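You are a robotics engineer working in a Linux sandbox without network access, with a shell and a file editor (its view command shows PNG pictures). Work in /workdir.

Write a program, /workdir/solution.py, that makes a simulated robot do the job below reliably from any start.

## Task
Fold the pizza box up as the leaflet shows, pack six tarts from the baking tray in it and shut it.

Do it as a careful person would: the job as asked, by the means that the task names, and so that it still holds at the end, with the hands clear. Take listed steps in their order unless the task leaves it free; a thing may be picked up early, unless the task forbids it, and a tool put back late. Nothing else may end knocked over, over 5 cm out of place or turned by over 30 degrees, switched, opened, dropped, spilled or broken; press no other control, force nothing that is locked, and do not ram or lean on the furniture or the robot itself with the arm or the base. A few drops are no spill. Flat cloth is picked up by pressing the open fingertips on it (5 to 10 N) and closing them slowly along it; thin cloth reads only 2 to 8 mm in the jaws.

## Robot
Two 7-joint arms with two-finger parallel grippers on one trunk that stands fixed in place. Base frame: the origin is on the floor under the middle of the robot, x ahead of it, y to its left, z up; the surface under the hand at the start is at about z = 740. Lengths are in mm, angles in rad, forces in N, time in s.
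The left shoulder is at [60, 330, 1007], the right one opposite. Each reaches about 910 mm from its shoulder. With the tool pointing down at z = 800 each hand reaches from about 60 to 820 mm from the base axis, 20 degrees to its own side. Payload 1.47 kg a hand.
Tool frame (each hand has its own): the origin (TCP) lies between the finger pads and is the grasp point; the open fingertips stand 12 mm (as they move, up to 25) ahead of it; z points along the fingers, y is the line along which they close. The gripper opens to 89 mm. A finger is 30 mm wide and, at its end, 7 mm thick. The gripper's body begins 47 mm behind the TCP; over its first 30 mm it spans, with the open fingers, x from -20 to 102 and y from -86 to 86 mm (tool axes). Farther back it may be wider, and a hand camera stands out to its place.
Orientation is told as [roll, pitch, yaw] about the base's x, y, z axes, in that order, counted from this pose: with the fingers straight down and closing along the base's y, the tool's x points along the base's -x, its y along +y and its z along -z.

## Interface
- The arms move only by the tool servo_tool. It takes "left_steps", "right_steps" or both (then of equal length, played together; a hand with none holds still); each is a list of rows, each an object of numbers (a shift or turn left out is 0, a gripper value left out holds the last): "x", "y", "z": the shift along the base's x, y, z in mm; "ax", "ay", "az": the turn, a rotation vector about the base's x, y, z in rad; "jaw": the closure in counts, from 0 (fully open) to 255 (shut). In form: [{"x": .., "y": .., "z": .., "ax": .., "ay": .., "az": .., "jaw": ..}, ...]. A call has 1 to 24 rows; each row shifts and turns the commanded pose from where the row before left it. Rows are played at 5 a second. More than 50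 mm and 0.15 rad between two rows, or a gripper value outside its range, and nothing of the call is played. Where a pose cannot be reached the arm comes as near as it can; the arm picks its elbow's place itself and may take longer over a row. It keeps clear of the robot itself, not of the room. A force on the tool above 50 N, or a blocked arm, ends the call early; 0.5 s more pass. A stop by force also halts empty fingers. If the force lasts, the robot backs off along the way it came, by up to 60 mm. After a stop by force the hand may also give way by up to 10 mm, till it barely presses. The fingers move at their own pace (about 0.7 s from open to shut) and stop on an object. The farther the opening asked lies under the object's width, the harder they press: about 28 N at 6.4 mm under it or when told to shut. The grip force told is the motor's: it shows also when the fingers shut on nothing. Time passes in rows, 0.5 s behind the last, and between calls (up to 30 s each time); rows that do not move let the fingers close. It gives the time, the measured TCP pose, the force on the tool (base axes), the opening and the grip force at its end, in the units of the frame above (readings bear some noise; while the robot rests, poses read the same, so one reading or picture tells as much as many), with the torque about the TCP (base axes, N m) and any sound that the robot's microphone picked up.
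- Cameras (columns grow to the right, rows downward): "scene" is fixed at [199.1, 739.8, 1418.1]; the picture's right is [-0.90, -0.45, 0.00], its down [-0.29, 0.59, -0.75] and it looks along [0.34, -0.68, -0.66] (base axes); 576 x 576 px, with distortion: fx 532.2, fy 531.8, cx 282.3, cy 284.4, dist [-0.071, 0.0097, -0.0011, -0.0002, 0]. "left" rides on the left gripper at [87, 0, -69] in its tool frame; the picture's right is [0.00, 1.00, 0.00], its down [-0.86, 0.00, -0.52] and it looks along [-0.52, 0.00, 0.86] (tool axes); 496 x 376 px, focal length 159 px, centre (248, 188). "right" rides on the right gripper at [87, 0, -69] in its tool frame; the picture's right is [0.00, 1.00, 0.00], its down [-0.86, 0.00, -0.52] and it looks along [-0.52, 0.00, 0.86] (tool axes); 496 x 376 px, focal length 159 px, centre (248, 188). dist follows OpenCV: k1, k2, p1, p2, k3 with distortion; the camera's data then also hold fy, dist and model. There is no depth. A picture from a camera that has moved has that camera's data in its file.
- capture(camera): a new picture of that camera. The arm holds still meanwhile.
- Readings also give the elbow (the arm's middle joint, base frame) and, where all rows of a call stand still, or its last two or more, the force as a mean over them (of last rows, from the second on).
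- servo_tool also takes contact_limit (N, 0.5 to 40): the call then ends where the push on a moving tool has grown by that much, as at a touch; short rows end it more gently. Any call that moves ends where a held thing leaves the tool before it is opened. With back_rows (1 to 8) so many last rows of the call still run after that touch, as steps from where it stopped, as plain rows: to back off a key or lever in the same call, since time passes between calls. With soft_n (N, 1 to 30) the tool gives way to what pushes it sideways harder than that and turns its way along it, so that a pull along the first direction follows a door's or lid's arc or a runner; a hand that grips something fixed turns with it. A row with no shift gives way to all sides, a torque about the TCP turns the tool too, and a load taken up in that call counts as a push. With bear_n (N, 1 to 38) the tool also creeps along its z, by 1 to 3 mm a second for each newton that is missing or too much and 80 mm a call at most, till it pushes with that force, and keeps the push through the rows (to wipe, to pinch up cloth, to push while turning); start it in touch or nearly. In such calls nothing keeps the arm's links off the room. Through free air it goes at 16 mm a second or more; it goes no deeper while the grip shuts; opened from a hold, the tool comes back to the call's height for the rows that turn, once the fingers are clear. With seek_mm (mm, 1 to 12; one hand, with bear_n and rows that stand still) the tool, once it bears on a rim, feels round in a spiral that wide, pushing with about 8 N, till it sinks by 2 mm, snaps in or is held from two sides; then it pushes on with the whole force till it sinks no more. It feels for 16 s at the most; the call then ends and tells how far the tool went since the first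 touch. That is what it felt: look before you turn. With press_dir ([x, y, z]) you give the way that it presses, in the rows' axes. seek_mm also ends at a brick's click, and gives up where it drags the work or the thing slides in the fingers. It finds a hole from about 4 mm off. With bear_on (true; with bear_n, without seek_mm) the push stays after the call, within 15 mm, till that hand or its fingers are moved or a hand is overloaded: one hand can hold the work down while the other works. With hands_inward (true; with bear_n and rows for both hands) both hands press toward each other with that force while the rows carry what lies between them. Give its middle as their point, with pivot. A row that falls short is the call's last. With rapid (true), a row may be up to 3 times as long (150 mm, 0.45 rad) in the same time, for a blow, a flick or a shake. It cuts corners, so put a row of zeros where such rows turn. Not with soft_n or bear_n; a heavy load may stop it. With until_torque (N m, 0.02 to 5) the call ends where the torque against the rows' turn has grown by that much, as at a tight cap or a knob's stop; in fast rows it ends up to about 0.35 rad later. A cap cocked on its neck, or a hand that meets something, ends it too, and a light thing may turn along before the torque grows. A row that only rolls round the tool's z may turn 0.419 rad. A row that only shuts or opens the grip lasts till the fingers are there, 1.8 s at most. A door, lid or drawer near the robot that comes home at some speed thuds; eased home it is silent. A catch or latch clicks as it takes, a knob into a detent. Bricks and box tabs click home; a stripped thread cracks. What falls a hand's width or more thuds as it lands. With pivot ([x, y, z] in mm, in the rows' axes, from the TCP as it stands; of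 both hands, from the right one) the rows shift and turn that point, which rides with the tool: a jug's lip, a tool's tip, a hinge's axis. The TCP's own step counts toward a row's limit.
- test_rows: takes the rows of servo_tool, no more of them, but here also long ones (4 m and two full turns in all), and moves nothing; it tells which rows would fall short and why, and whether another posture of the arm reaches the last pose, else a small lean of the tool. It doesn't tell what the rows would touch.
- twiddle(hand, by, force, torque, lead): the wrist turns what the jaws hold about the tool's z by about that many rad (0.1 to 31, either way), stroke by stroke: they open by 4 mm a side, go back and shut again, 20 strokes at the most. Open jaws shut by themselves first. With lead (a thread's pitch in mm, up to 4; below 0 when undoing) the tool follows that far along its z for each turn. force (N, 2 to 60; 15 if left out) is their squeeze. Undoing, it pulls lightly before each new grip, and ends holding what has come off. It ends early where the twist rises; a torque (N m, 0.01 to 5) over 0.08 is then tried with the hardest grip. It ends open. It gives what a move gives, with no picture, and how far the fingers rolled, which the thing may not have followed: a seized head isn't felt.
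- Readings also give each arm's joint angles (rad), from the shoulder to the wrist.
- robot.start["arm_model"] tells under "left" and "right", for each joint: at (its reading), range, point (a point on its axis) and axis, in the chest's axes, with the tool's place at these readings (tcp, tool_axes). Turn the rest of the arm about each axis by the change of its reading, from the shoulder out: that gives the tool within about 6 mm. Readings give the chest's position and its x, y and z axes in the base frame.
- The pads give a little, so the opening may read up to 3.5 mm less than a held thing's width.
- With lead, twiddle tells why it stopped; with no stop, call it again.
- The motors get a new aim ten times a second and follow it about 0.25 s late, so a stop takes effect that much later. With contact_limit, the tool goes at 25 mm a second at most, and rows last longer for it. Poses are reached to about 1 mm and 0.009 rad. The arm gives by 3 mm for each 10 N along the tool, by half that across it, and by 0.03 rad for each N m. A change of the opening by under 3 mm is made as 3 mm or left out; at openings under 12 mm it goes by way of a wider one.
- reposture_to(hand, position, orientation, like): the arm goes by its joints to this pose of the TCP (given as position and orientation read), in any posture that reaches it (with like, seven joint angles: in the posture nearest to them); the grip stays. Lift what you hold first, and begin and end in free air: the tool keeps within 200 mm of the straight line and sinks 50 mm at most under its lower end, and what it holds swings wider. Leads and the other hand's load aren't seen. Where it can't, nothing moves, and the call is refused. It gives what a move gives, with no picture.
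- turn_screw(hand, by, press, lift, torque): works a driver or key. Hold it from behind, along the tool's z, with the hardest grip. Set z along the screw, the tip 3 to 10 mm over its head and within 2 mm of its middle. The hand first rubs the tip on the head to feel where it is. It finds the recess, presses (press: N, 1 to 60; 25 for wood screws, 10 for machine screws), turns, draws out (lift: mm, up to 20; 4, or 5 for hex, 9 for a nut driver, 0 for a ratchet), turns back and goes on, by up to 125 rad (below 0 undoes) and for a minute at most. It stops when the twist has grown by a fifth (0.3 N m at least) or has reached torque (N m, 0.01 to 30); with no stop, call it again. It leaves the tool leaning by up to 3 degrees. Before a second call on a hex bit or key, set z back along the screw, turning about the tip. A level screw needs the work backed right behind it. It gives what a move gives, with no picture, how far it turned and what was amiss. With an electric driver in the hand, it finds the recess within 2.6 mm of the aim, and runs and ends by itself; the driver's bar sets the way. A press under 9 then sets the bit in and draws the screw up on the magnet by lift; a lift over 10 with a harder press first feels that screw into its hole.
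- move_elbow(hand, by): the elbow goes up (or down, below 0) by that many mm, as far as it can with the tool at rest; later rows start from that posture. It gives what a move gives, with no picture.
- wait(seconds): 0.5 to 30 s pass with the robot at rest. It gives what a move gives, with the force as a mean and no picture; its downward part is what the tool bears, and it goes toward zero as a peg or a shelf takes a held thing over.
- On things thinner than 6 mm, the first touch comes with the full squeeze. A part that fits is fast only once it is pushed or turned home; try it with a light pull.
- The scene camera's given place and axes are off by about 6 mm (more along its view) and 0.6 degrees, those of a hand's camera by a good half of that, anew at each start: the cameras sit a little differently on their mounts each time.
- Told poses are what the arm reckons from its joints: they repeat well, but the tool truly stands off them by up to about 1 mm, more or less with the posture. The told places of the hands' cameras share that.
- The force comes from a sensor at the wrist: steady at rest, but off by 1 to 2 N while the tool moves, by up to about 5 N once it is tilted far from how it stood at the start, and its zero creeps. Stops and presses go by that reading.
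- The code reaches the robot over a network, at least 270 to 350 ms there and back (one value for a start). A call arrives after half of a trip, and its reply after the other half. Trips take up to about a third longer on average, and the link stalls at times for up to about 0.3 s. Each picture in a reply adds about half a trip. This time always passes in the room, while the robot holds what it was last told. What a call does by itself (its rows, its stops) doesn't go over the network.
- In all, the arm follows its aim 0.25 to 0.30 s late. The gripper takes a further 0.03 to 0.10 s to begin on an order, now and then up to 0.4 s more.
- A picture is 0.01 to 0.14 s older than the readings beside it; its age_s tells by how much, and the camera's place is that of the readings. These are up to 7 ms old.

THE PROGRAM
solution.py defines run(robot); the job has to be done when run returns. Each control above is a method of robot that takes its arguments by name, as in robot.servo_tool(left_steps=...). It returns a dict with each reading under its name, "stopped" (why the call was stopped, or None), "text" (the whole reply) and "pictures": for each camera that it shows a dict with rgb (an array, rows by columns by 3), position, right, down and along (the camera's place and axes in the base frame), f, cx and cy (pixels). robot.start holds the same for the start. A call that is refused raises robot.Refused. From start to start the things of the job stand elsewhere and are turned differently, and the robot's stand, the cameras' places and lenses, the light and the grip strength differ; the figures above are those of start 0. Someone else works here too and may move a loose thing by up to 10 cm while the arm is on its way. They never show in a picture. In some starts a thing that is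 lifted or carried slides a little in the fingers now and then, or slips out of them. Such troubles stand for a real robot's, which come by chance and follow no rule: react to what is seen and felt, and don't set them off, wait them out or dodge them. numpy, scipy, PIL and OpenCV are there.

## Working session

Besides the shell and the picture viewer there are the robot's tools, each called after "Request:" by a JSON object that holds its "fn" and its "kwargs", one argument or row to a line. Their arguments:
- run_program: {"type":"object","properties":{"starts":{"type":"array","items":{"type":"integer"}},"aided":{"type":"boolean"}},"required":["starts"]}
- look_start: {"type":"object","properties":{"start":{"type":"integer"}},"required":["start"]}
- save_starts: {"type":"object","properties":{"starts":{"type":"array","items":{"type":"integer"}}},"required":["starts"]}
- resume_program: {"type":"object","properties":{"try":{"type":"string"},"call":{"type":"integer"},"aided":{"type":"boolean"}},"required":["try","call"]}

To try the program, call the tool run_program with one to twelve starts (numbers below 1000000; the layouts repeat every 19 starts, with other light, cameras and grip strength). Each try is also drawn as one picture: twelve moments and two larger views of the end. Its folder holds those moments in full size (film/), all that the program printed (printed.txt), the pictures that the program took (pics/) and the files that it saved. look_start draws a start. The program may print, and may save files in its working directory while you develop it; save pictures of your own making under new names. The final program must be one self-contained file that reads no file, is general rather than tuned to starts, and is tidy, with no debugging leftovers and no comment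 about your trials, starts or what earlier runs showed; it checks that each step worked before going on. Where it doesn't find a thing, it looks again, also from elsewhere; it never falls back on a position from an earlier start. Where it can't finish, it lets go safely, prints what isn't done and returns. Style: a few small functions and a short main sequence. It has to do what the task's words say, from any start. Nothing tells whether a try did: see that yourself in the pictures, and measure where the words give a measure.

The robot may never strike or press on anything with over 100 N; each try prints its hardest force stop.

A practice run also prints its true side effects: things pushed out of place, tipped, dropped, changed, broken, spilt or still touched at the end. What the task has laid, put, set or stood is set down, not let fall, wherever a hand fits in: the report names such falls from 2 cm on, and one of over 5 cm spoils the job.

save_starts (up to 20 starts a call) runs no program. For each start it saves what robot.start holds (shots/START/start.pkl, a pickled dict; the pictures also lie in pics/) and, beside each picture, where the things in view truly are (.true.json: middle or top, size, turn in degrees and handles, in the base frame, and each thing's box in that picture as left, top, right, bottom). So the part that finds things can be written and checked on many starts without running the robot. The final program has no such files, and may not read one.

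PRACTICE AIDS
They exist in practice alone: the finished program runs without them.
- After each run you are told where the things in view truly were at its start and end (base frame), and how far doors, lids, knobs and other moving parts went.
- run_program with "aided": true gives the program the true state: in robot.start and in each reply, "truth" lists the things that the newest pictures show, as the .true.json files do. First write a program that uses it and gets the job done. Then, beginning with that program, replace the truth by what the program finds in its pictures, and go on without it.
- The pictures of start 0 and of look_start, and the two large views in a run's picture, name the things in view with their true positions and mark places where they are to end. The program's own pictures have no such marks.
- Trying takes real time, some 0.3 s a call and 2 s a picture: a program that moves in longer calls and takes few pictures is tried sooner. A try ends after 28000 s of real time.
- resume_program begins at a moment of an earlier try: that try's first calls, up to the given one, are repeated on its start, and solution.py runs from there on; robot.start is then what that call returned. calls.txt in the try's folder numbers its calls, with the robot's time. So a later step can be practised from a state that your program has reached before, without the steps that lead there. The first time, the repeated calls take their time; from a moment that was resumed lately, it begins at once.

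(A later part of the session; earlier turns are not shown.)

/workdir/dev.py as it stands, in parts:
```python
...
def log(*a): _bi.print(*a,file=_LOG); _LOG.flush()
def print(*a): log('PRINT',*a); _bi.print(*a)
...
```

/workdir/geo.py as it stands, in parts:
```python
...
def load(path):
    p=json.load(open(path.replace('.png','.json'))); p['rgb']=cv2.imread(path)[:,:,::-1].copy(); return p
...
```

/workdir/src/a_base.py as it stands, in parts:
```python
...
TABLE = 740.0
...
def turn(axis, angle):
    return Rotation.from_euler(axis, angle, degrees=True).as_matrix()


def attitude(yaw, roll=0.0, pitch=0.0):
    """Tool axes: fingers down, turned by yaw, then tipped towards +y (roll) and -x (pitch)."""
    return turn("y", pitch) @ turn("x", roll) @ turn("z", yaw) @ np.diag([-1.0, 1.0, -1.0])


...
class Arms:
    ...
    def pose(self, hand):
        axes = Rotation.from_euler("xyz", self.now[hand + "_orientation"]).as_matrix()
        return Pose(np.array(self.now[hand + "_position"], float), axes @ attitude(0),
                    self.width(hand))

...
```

```bash
cd /workdir; ls runs | tail -5; ls runs/053*; cat runs/053*/log.txt
```

```text
053_start0
053_start10
053_start13
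053_start2
053_start8
runs/053_start0:
calls.txt
cap000.pkl
cap002.pkl
cap004.pkl
cap006.pkl
cap008.pkl
cap010.pkl
cap012.pkl
film
film.png
log.txt
pics
printed.txt
solution.py

runs/053_start10:
calls.txt
cap000.pkl
cap002.pkl
cap004.pkl
cap006.pkl
cap008.pkl
cap010.pkl
cap012.pkl
film
film.png
log.txt
pics
printed.txt
solution.py

runs/053_start13:
calls.txt
cap000.pkl
cap002.pkl
cap004.pkl
cap006.pkl
cap008.pkl
cap010.pkl
cap012.pkl
film
film.png
log.txt
pics
printed.txt
solution.py

runs/053_start2:
calls.txt
cap000.pkl
cap002.pkl
cap004.pkl
cap006.pkl
cap008.pkl
cap010.pkl
cap012.pkl
film
film.png
log.txt
pics
printed.txt
solution.py

runs/053_start8:
calls.txt
cap000.pkl
cap002.pkl
cap004.pkl
cap006.pkl
cap008.pkl
cap010.pkl
cap012.pkl
film
film.png
log.txt
pics
printed.txt
solution.py
1  L 590,200,891 F[0.2 0. 0.1] w88.7   box=590,131,741,y0,t0
2 cap left   
3  L 590,200,870 F[ 0.2 0.1 -0.3] w88.7   
4 cap left   
5  L 589,201,889 F[-0.3 0.1 -0.2] w88.7   
6 cap left   
7  L 580,41,820 F[ 0.1 -0.2 0.4] w88.7   
8 cap left   
9  L 579,231,819 F[ 0.2 -0.2 -0.2] w88.7   
10 cap left   
11  L 579,410,819 F[ 0.5 -0.3 -0.2] w88.7   
12 cap left   
1  L 535,222,890 F[-0.4 -0.1 0.2] w88.8   box=570,161,741,y29,t0
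2 cap left   
3  L 536,222,870 F[-0.2 0.4 0.2] w88.8   
4 cap left   
5  L 535,222,890 F[-0.3 0.4 0.1] w88.8   
6 cap left   
7  L 606,77,820 F[0.1 0. 0.3] w88.8   
8 cap left   
9  L 513,242,820 F[ 0.1 -0.2 0.2] w88.8   
10 cap left   
11  L 426,399,820 F[ 0.3 0.1 -0.1] w88.8   
12 cap left   
1  L 549,326,889 F[ 0. -0.1 -0.1] w88.7   box=558,257,741,y8,t0
2 cap left   
3  L 548,327,870 F[-0.2 0.  0.1] w88.7   
4 cap left   
5  L 548,326,889 F[0. 0. 0.] w88.7   
6 cap left   
7  L 561,166,819 F[-0.2 0.1 0.1] w88.7   
8 cap left   
9  L 534,353,819 F[-0.2 0.  0.1] w88.7   
10 cap left   
11  L 510,531,819 F[-0.3 -0.1 -0.1] w88.7   
12 cap left   
1  L 497,290,889 F[ 0. -0.3 0.1] w88.9   box=503,220,741,y5,t0
2 cap left   
3  L 497,289,870 F[0. 0.2 0.2] w88.9   
4 cap left   
5  L 496,289,890 F[0.1 0.2 0. ] w88.9   
6 cap left   
7  L 501,129,819 F[0.1 0. 0.1] w88.9   
8 cap left   
9  L 484,319,820 F[0. 0. 0.] w88.9   
10 cap left   
11  L 468,498,819 F[0.1 0.1 0.1] w88.9   
12 cap left   
1  L 669,250,890 F[-0.1 0.2 0.1] w88.8   box=637,188,741,y-27,t0
2 cap left   
3  L 669,250,871 F[0.1 0. 0.4] w88.8   
4 cap left   
5  L 669,250,889 F[-0.2 0.  0.1] w88.8   
6 cap left   
7  L 587,112,820 F[-0.1 0.  0.4] w88.8   
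8 cap left   
9  L 674,281,819 F[-0.2 0.1 0.1] w88.8   
10 cap left   
11  L 756,439,820 F[-0.2 -0.5 -0.3] w88.8   
12 cap left   
```

```bash
cd /workdir; cat > src/b_model.py <<'E'

# ----------------------------------------------------------------------------------- the box

CARD = 2.7               # thickness
HALF_U, HALF_V = 96.5, 101.5          # the creases round the bottom panel
SIDE_EDGE, EAR_CREASE = 142.0, 98.5
TOP_CREASE, INNER_CREASE, FRONT_EDGE = -146.4, -153.4, -197.0
LID_CREASE, WING_CREASE, FLAP_CREASE, FLAP_EDGE = 146.9, 91.4, 339.7, 377.5
RIM = 47.8               # height of the finished front wall
NEAR, FAR = -1, 1        # the signs of u
FRONT, BACK = -1, 1      # the signs of v


class Panel(NamedTuple):
    parent: object
    crease: tuple        # a point of the crease, on the flat blank
    axis: tuple          # the panel folds up about this direction
    outline: list


def strip(half, start, end):
    return [(-half, start), (half, start), (half, end), (-half, end)]


def blank_panels():
    flap = [(-87, FLAP_CREASE), (87, FLAP_CREASE), (76, FLAP_EDGE), (-76, FLAP_EDGE)]
    panels = {
        "bottom": Panel(None, (0, 0), (1, 0), strip(HALF_U, -HALF_V, HALF_V)),
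        "front": Panel("bottom", (0, -HALF_V), (-1, 0), strip(98, TOP_CREASE, -HALF_V)),
        "top": Panel("front", (0, TOP_CREASE), (-1, 0), strip(98, INNER_CREASE, TOP_CREASE)),
        "inner": Panel("top", (0, INNER_CREASE), (-1, 0), strip(91, FRONT_EDGE, INNER_CREASE)),
        "back": Panel("bottom", (0, HALF_V), (1, 0), strip(98, HALF_V, LID_CREASE)),
        "lid": Panel("back", (0, LID_CREASE), (1, 0), strip(WING_CREASE, LID_CREASE, FLAP_CREASE)),
        "flap": Panel("lid", (0, FLAP_CREASE), (1, 0), flap)}
    side = [(HALF_U, -EAR_CREASE), (SIDE_EDGE, -EAR_CREASE), (SIDE_EDGE, EAR_CREASE),
            (HALF_U, EAR_CREASE)]
    ears = {FRONT: [(100, 98.5), (141, 98.5), (141, 148), (134, 155.5), (100, 155.5)],
            BACK: [(100, 98.5), (141, 98.5), (141, 141), (134, 148.5), (100, 148.5)]}
    wing = [(91.4, 153), (106.4, 159), (115.4, 169), (122.4, 180), (129.4, 193), (129.4, 319),
            (91.4, 333)]
    for su in (NEAR, FAR):
        panels["side", su] = Panel("bottom", (su * HALF_U, 0), (0, -su),
                                   [(su * u, v) for u, v in side])
        panels["wing", su] = Panel("lid", (su * WING_CREASE, 0), (0, -su),
                                   [(su * u, v) for u, v in wing])
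        for sv, ear in ears.items():
            panels["ear", su, sv] = Panel(("side", su), (0, sv * EAR_CREASE), (sv, 0),
                                          [(su * u, sv * v) for u, v in ear])
    return panels


PANELS = blank_panels()


@dataclass(frozen=True)
class Box:
    """Where the box is, how far it is tipped over its front edge, and its creases' angles."""
    x: float
    y: float
    yaw: float
    tilt: float = 0.0
    folds: dict = field(default_factory=dict)

    def folded(self, folds):
        return replace(self, folds={**self.folds, **folds})

    def fold(self, name):
        return self.folds.get(name, 0.0)

    @property
    def axes(self):
        return turn("z", self.yaw) @ turn("x", self.tilt)

    def way(self, u, v, h=0.0):
        return self.axes @ [u, v, h]

    def at(self, u, v, h=0.0):
        edge = HALF_V + CARD / 2
        return [self.x, self.y, TABLE] + turn("z", self.yaw) @ [0, -edge, 0] + self.way(u, v + edge, h)

    def facing(self, yaw, roll=0.0, pitch=0.0):
        return self.axes @ attitude(yaw, roll, pitch)

    def panel(self, name):
        """The axes and origin that carry a point of the flat blank's middle plane to its place."""
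        parent, crease, axis, _ = PANELS[name]
        if parent is None:
            return self.axes, self.at(0, 0, CARD / 2)
        axes, origin = self.panel(parent)
        bend = Rotation.from_rotvec(np.radians(self.fold(name)) * np.r_[axis, 0]).as_matrix()
        return axes @ bend, origin + axes @ (np.eye(3) - bend) @ np.r_[crease, 0]

    def on(self, name, u, v, h=0.0):
        axes, origin = self.panel(name)
        return origin + axes @ [u, v, h]

E
cat > src/c_vision.py <<'E'

# ------------------------------------------------------------------------------------ vision

def edge_samples(outline, spacing=6.0):
    """Points along an outline, each with a neighbour that has the panel on its left."""
    corners = np.array(outline, float)
    if cv2.contourArea(corners.astype("f4"), oriented=True) < 0:
        corners = corners[::-1]
    pairs = []
    for start, end in zip(corners, np.roll(corners, -1, axis=0)):
        length = np.linalg.norm(end - start)
        count = max(1, int(length / spacing))
        for share in (np.arange(count) + 0.5) / count:
            point = start + (end - start) * share
            pairs.append((point, point + (end - start) / length))
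    return np.array(pairs)


SAMPLES = {name: edge_samples(panel.outline) for name, panel in PANELS.items()}


def within(outline, points):
    """Which of the points lie within a convex outline."""
    corners = np.array(outline, float)
    edges = np.roll(corners, -1, axis=0) - corners
    offsets = points[:, None] - corners
    sides = edges[:, 0] * offsets[..., 1] - edges[:, 1] * offsets[..., 0]
    return (sides >= 0).all(1) | (sides <= 0).all(1)


class View:
    """A picture of a hand's camera. Its warmth, log(red / blue), tells card from the rest."""

    def __init__(self, hand, picture, mounts):
        self.hand, self.mounts = hand, mounts
        self.told_place = np.array(picture["position"], float)
        self.told_axes = np.array([picture[key] for key in ("right", "down", "along")], float)
        self.focal, self.centre = picture["f"], np.array([picture["cx"], picture["cy"]]) - 0.5
        rgb = cv2.GaussianBlur(np.asarray(picture["rgb"], "f4"), (0, 0), 0.7) + 2.0
        self.red, self.blue = rgb[..., 0].copy(), rgb[..., 2].copy()
        gripper = np.log(self.red / self.blue)[-25:, 170:330]
        self.cast = np.median(gripper)
        self.warmth = (np.log(self.red / self.blue) - self.cast).astype("f4")

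    def camera(self):
        """Place and axes, corrected by what is known of the camera's mount."""
        mount = self.mounts[self.hand]
        return (self.told_place + mount[:3] @ self.told_axes,
                Rotation.from_rotvec(np.radians(mount[3:])).as_matrix() @ self.told_axes)

    def project(self, points):
        place, axes = self.camera()
        local = (points - place) @ axes.T
        return self.centre + self.focal * local[..., :2] / np.maximum(local[..., 2:], 1.0)

    def shows(self, pixels, margin=2):
        return ((pixels > margin) & (pixels < 2 * self.centre - margin)).all(-1)

    def read(self, image, pixels):
        pixels = np.clip(pixels, -9, 9999).astype("f4").reshape(len(pixels), -1, 2)
        return cv2.remap(image, pixels, None, cv2.INTER_LINEAR, borderMode=cv2.BORDER_REPLICATE)

    def faces(self, box):
        """For each panel the axes and origin of the face that is turned to the camera."""
        place, faces = self.camera()[0], {}
        for name in PANELS:
            axes, origin = box.panel(name)
            lift = np.clip((place - origin) @ axes[:, 2], -CARD / 2, CARD / 2)
            faces[name] = axes, origin + axes[:, 2] * lift
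        return faces

    def covers(self, box, pixels):
        """Which of the pixels the box would cover."""
        place, axes = self.camera()
        rays = np.c_[(pixels - self.centre) / self.focal, np.ones(len(pixels))] @ axes
        covered = np.zeros(len(pixels), bool)
        for name, (face, origin) in self.faces(box).items():
            eye, local = (place - origin) @ face, rays @ face
            depth = -eye[2] / np.where(np.abs(local[:, 2]) < 1e-9, 1e-9, local[:, 2])
            covered |= (depth > 0) & within(PANELS[name].outline, eye[:2] + local[:, :2] * depth[:, None])
        return covered

    def edges(self, box):
        """The pixels of all edge samples, with their neighbours."""
        return self.project(np.concatenate([origin + SAMPLES[name] @ axes[:, :2].T
                                            for name, (axes, origin) in self.faces(box).items()]))

    def silhouette(self, box):
        """The samples on the box's expected outline: their numbers, pixels and outward normals."""
        edges = self.edges(box)
        pixels, along = edges[:, 0], edges[:, 1] - edges[:, 0]
        normals = along[:, ::-1] * [1, -1] / (np.linalg.norm(along, axis=1, keepdims=True) + 1e-9)
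        probes = pixels + normals * np.array([-4.0, -1.0, 1.0, 4.0])[:, None, None]
        covered = self.covers(box, probes.reshape(-1, 2)).reshape(4, -1)
        keep = (covered[0] == covered[1]) & (covered[2] == covered[3]) & (covered[0] != covered[3])
        keep = np.flatnonzero(keep & self.shows(pixels, 5))
        return keep, pixels[keep], normals[keep] * np.where(covered[0, keep], 1, -1)[:, None]

    def find_edges(self, pixels, normals, reach):
        """How far along each normal the card ends, and whether such an edge is seen at all."""
        offsets = np.arange(-reach - 3, reach + 3.1, 0.5)
        lines = pixels[:, None] + normals[:, None] * offsets[:, None]
        card = np.clip((self.read(self.warmth, lines) - TABLE_WARMTH) / (CARD_WARMTH - TABLE_WARMTH), 0, 1)
        steps = cv2.filter2D(card, -1, np.array([[1.0] * 6 + [0] + [-1.0] * 6]) / 6)
        steps[:, :6] = steps[:, -6:] = 0
        best = (steps - 0.15 * np.abs(offsets) / reach).argmax(1)
        excess = self.read(self.red, lines) - np.exp(self.cast + TABLE_WARMTH) * self.read(self.blue, lines)
        slope = np.maximum(-np.gradient(excess, axis=1), 0) ** 2
        slope *= np.abs(np.arange(len(offsets)) - best[:, None]) <= 4
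        return slope @ offsets / (slope.sum(1) + 1e-9), steps[np.arange(len(best)), best] > 0.35


CARD_WARMTH, TABLE_WARMTH = 0.65, 0.25


def fit(views, box, creases=(), calibrate=False, reaches=(12, 12, 6, 3, 3)):
    """Fit the box's outline to the views: its place, these creases, and if asked the mounts.

    Returns the box and the share of its outline that was seen where it should be.
    """
    mounts = views[0].mounts
    hands = sorted({view.hand for view in views}) if calibrate else []
    guess = np.r_[box.x, box.y, box.yaw, [box.fold(name) for name in creases], np.zeros(6 * len(hands))]
    spread = np.r_[30, 30, 8, [15] * len(creases), [5, 5, 5, 0.6, 0.6, 0.6] * len(hands)]

    def apply(values):
        mounts.update(zip(hands, values[3 + len(creases):].reshape(-1, 6)))
        return replace(box, x=values[0], y=values[1], yaw=values[2]).folded(dict(zip(creases, values[3:])))

    def heights(values, outlines):
        trial = apply(values)
        return np.concatenate([(view.edges(trial)[keep, 0] * normals).sum(1)
                               for view, (keep, _, normals) in zip(views, outlines)])

    values = np.concatenate([guess[:3 + len(creases)]] + [mounts[hand] for hand in hands])
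    for reach in reaches:
        outlines = [view.silhouette(apply(values)) for view in views]
        if min(len(keep) for keep, _, _ in outlines) < 10:
            return box, 0.0
        gaps, seen = map(np.concatenate, zip(*[view.find_edges(pixels, normals, reach)
                                               for view, (_, pixels, normals) in zip(views, outlines)]))
        base = heights(values, outlines)
        slopes = np.array([heights(values + 0.01 * unit, outlines) - base for unit in np.eye(len(values))]).T / 0.01
        change = np.zeros(len(values))
        for scale in np.geomspace(reach, reach / 5, 6):
            weights = seen / (1 + ((gaps - slopes @ change) / scale) ** 2) ** 2
            change = np.linalg.solve(slopes.T @ (weights[:, None] * slopes) + np.diag(4 / spread ** 2),
                                     slopes.T @ (weights * gaps) + 4 * (guess - values) / spread ** 2)
        values = values + change
    return apply(values), np.mean(seen & (np.abs(gaps - slopes @ change) < 1.5))

E
cat > off.py <<'E'
import glob,pickle,os,sys,time
for f in sorted(glob.glob('/workdir/src/*.py')): exec(compile(open(f).read(),f,'exec'))
np.set_printoptions(precision=2,suppress=True,linewidth=200)
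_SHORT={'left side':'LS','right side':'RS','left front ear':'LF','right front ear':'RF','left back ear':'LB','right back ear':'RB','front wall':'FW','wall top':'WT','inner wall':'IW','back wall':'BW','lid':'LID','left lid wing':'LW','right lid wing':'RW','lid flap':'FL','':'box'}
def tru(T): return {_SHORT.get(t['name'][10:],t['name'][10:]):t for t in T or [] if 'pizza' in t['name']}
def overlay(view,box,rgb,k=3,reach=3):
    im=cv2.resize((255*(rgb[:,:,::-1]/255.)**0.7).astype('u1'),None,fx=k,fy=k,interpolation=cv2.INTER_CUBIC)
    keep,px,n=view.silhouette(box)
    if len(keep):
        g,s=view.find_edges(px,n,reach)
        for p,nn,gg,ss in zip(px,n,g,s):
            P=lambda q:tuple(np.round((q+.5)*k-.5).astype(int).tolist())
            cv2.circle(im,P(p),1,(0,255,0) if ss and abs(gg)<1.5 else (0,0,255),-1)
    return im[::-1,::-1].copy()
E
cat > tmp/t1.py <<'E'
exec(open('/workdir/off.py').read())
for s in (0,2,8,10,13):
    caps=[pickle.load(open(f,'rb')) for f in sorted(glob.glob(f'runs/053_start{s}/cap*.pkl'))]
    t=tru(caps[0][1])['box']; box=Box(*t['centre'][:2],t['yaw']); M={'left':np.zeros(6)}
    V=[View('left',c[0],M) for c in caps]
    yy,xx=np.mgrid[0:376:4,0:496:4]; px=np.c_[xx.ravel(),yy.ravel()].astype(float)
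    t0=time.time(); b,q=fit(V[1:],box,calibrate=True,reaches=(14,12,8,6,3,3)); t0=time.time()-t0
    print(s,'true',box.x,box.y,box.yaw,'fit %.2f %.2f %.2f q %.2f'%(b.x,b.y,b.yaw,q),M['left'],'%.1fs'%t0)
    for v in V:
        cov=v.covers(b,px); w=v.read(v.warmth,px)[:,0]
        b1,q=fit([v],b); print('    single %.2f %.2f %.2f q %.2f'%(b1.x-b.x,b1.y-b.y,b1.yaw-b.yaw,q),'cast %.2f card'%v.cast,np.percentile(w[cov],[25,50,90]),'rest',np.percentile(w[~cov],[50,90]))
    pickle.dump((b.x,b.y,b.yaw,M),open(f'tmp/cal{s}.pkl','wb'))
    if s==0: cv2.imwrite('tmp/a.png',np.vstack([np.hstack([overlay(V[i],b,caps[i][0]['rgb'],2) for i in r]) for r in ((3,4),(5,6))]))
E
python3 tmp/t1.py
```

```text
0 true 590.0 131.0 0.0 fit 590.26 131.36 0.24 q 0.64 [-2.88  2.16 -0.78 -0.18  0.11  0.11] 1.0s
    single -0.10 1.44 -0.01 q 0.85 cast 0.00 card [0.53 0.55 0.57] rest [0.15 0.25]
    single 0.02 0.74 0.03 q 0.72 cast 0.01 card [0.53 0.54 0.57] rest [0.13 0.3 ]
    single 0.10 1.78 -0.10 q 0.65 cast 0.08 card [0.47 0.48 0.5 ] rest [0.08 0.21]
    single -0.14 0.20 -0.04 q 0.76 cast 0.09 card [0.46 0.47 0.49] rest [0.05 0.23]
    single 0.92 -0.03 0.02 q 0.60 cast 0.06 card [0.48 0.49 0.51] rest [0.07 0.63]
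    single 0.17 0.01 0.07 q 0.61 cast 0.11 card [0.44 0.45 0.47] rest [0.01 0.13]
    single 0.60 -0.87 0.24 q 0.34 cast 0.12 card [0.42 0.44 0.46] rest [0.05 0.2 ]
2 true 503.0 220.0 5.0 fit 502.88 220.48 4.57 q 0.71 [-0.67 -2.18  1.01  0.05 -0.53 -0.04] 1.0s
    single -0.51 0.63 0.03 q 0.75 cast 0.06 card [0.47 0.49 0.51] rest [0.11 0.2 ]
    single -0.07 0.56 0.01 q 0.66 cast 0.05 card [0.48 0.49 0.52] rest [0.11 0.21]
    single 0.18 0.52 -0.07 q 0.57 cast 0.06 card [0.47 0.49 0.51] rest [0.1  0.17]
    single -0.07 0.22 -0.02 q 0.84 cast 0.00 card [0.51 0.53 0.56] rest [0.12 0.26]
    single 0.17 0.38 -0.10 q 0.70 cast 0.03 card [0.49 0.51 0.54] rest [0.13 0.28]
    single -0.23 -0.05 -0.05 q 0.71 cast 0.05 card [0.45 0.47 0.5 ] rest [0.05 0.19]
    single 0.18 -0.57 0.07 q 0.73 cast 0.05 card [0.46 0.47 0.5 ] rest [0.11 0.22]
8 true 637.0 188.0 -27.0 fit 637.04 187.45 -27.08 q 0.63 [ 0.   -1.55  7.67 -0.05  0.2  -0.18] 1.0s
    single 1.11 2.28 0.21 q 0.62 cast 0.03 card [0.52 0.53 0.56] rest [0.15 0.24]
    single -0.09 -0.15 -0.02 q 0.61 cast 0.05 card [0.5  0.51 0.53] rest [0.13 0.24]
    single 0.55 1.42 -0.03 q 0.57 cast 0.10 card [0.46 0.47 0.49] rest [0.07 0.19]
    single 0.15 0.23 -0.02 q 0.78 cast 0.09 card [0.46 0.47 0.5 ] rest [0.04 0.14]
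    single 0.13 -0.19 0.22 q 0.61 cast 0.07 card [0.47 0.48 0.5 ] rest [0.08 0.15]
    single 0.17 0.00 0.03 q 0.58 cast 0.10 card [0.45 0.46 0.48] rest [0.06 0.14]
    single -0.27 -0.17 -0.13 q 0.59 cast 0.10 card [0.45 0.47 0.49] rest [0.13 0.21]
10 true 570.0 161.0 29.0 fit 569.98 161.32 28.47 q 0.50 [ 2.68 -1.24  8.42 -0.11 -0.34  0.02] 1.0s
    single 0.19 0.65 0.06 q 0.88 cast 0.00 card [0.5  0.52 0.55] rest [0.14 0.25]
    single -0.07 -0.16 -0.10 q 0.72 cast 0.00 card [0.5  0.51 0.54] rest [0.16 0.28]
    single -0.42 0.63 -0.06 q 0.72 cast 0.04 card [0.46 0.48 0.51] rest [0.11 0.22]
    single 0.24 0.32 0.12 q 0.80 cast 0.02 card [0.47 0.49 0.52] rest [0.1  0.24]
    single 0.55 -0.22 -0.04 q 0.31 cast 0.09 card [0.41 0.42 0.46] rest [0.03 0.31]
    single 16.87 10.11 2.06 q 0.01 cast 0.14 card [0.36 0.38 0.41] rest [0.02 0.15]
    single 18.25 6.77 3.91 q 0.04 cast 0.14 card [0.36 0.37 0.41] rest [-0.01  0.1 ]
13 true 558.0 257.0 8.0 fit 556.87 255.65 7.93 q 0.65 [-3.32  1.61  5.92 -0.32 -0.    0.06] 1.0s
    single -0.30 1.56 0.16 q 0.68 cast 0.26 card [0.48 0.5  0.53] rest [0.14 0.27]
    single -0.03 0.35 0.11 q 0.62 cast 0.26 card [0.48 0.5  0.53] rest [0.16 0.32]
    single 0.12 -0.24 -0.28 q 0.58 cast 0.28 card [0.46 0.48 0.51] rest [0.12 0.24]
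    single -0.08 0.19 -0.02 q 0.71 cast 0.25 card [0.5  0.52 0.56] rest [0.16 0.33]
    single -0.04 1.23 0.15 q 0.65 cast 0.25 card [0.48 0.5  0.53] rest [0.15 0.29]
    single 0.30 -0.12 -0.00 q 0.74 cast 0.31 card [0.44 0.46 0.5 ] rest [0.08 0.24]
    single -0.33 -0.14 -0.07 q 0.65 cast 0.32 card [0.44 0.46 0.51] rest [0.12 0.28]
```

View /workdir/tmp/a.png

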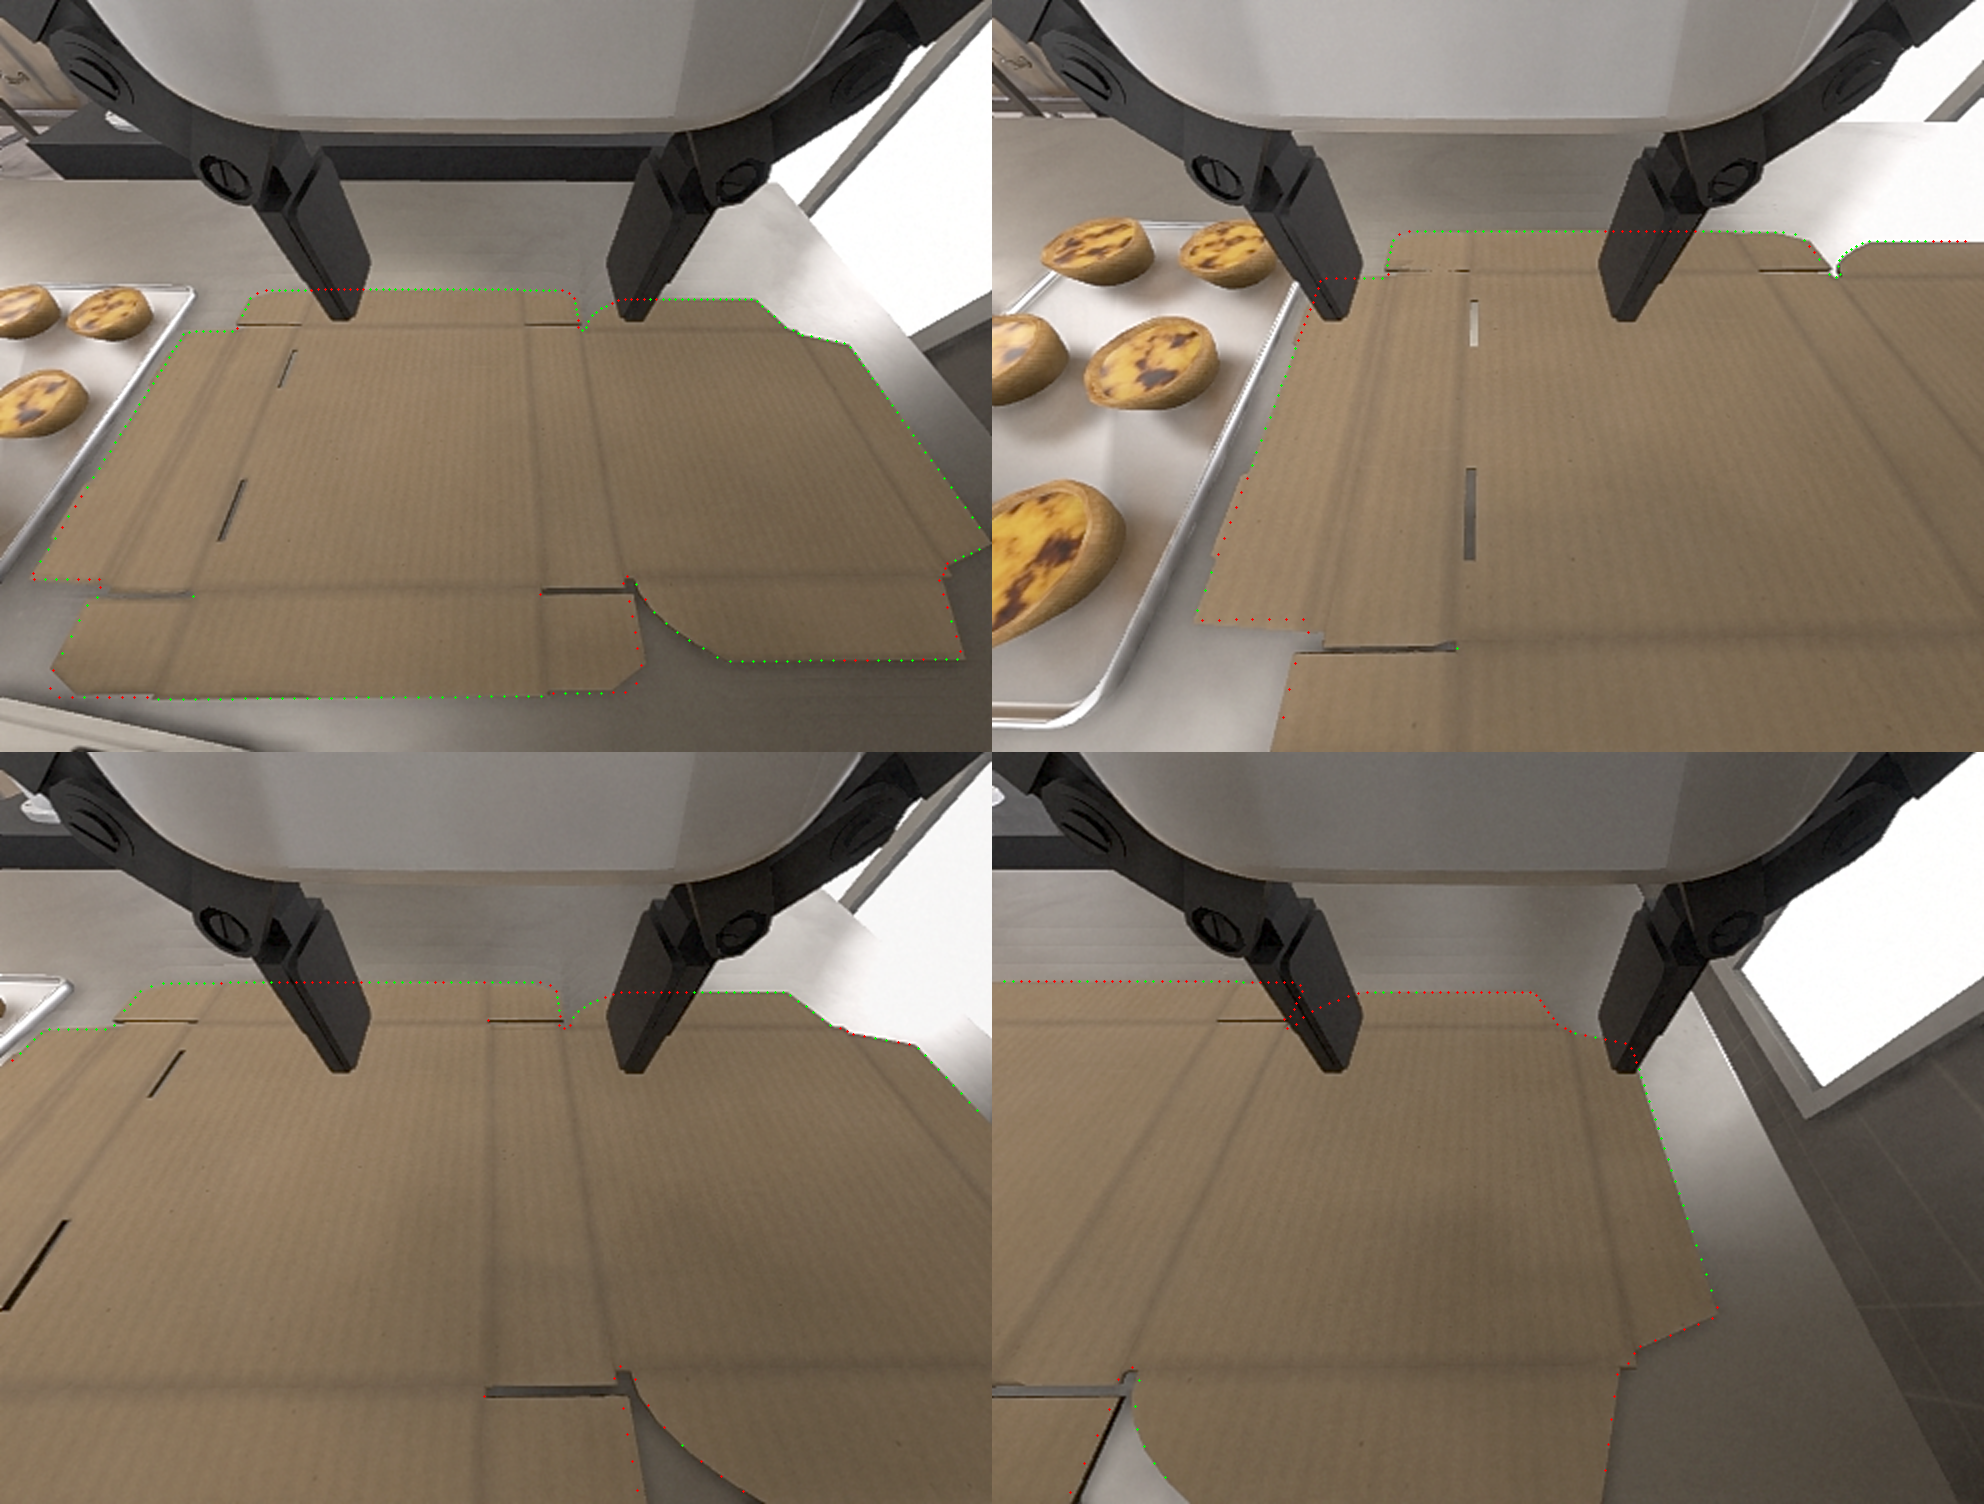

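```bash
cd /workdir; cat > tmp/t2.py <<'E'
exec(open('/workdir/off.py').read())
k=3.2
v,u=np.meshgrid(np.arange(-215,395,1/k),np.arange(0,155,1/k))
def rect(s,i,su):
    caps=[pickle.load(open(f,'rb')) for f in sorted(glob.glob(f'runs/053_start{s}/cap*.pkl'))]
    x,y,yaw,M=pickle.load(open(f'tmp/cal{s}.pkl','rb')); b=Box(x,y,yaw); V=View('left',caps[i][0],M)
    P=b.at(0,0,2.7)+su*u[...,None]*b.way(1,0)+v[...,None]*b.way(0,1); m=V.project(P).astype('f4')
    im=cv2.remap(np.ascontiguousarray(caps[i][0]['rgb'][:,:,::-1]),m,None,cv2.INTER_CUBIC); im=(255*np.clip(im/180.,0,1)**0.8).astype('u1')
    for name,p in PANELS.items():
        for q in edge_samples(p.outline,4)[:,0]:
            if q[0]>0: cv2.circle(im,(int(round((q[1]+215)*k)),int(round(q[0]*k))),1,(0,0,255),-1)
    return im[int(25*k):]
cv2.imwrite('tmp/a.png',np.vstack([rect(0,3,1),rect(2,3,1),rect(2,1,-1)]))
E
python3 tmp/t2.py
```

```text
(no output)
```

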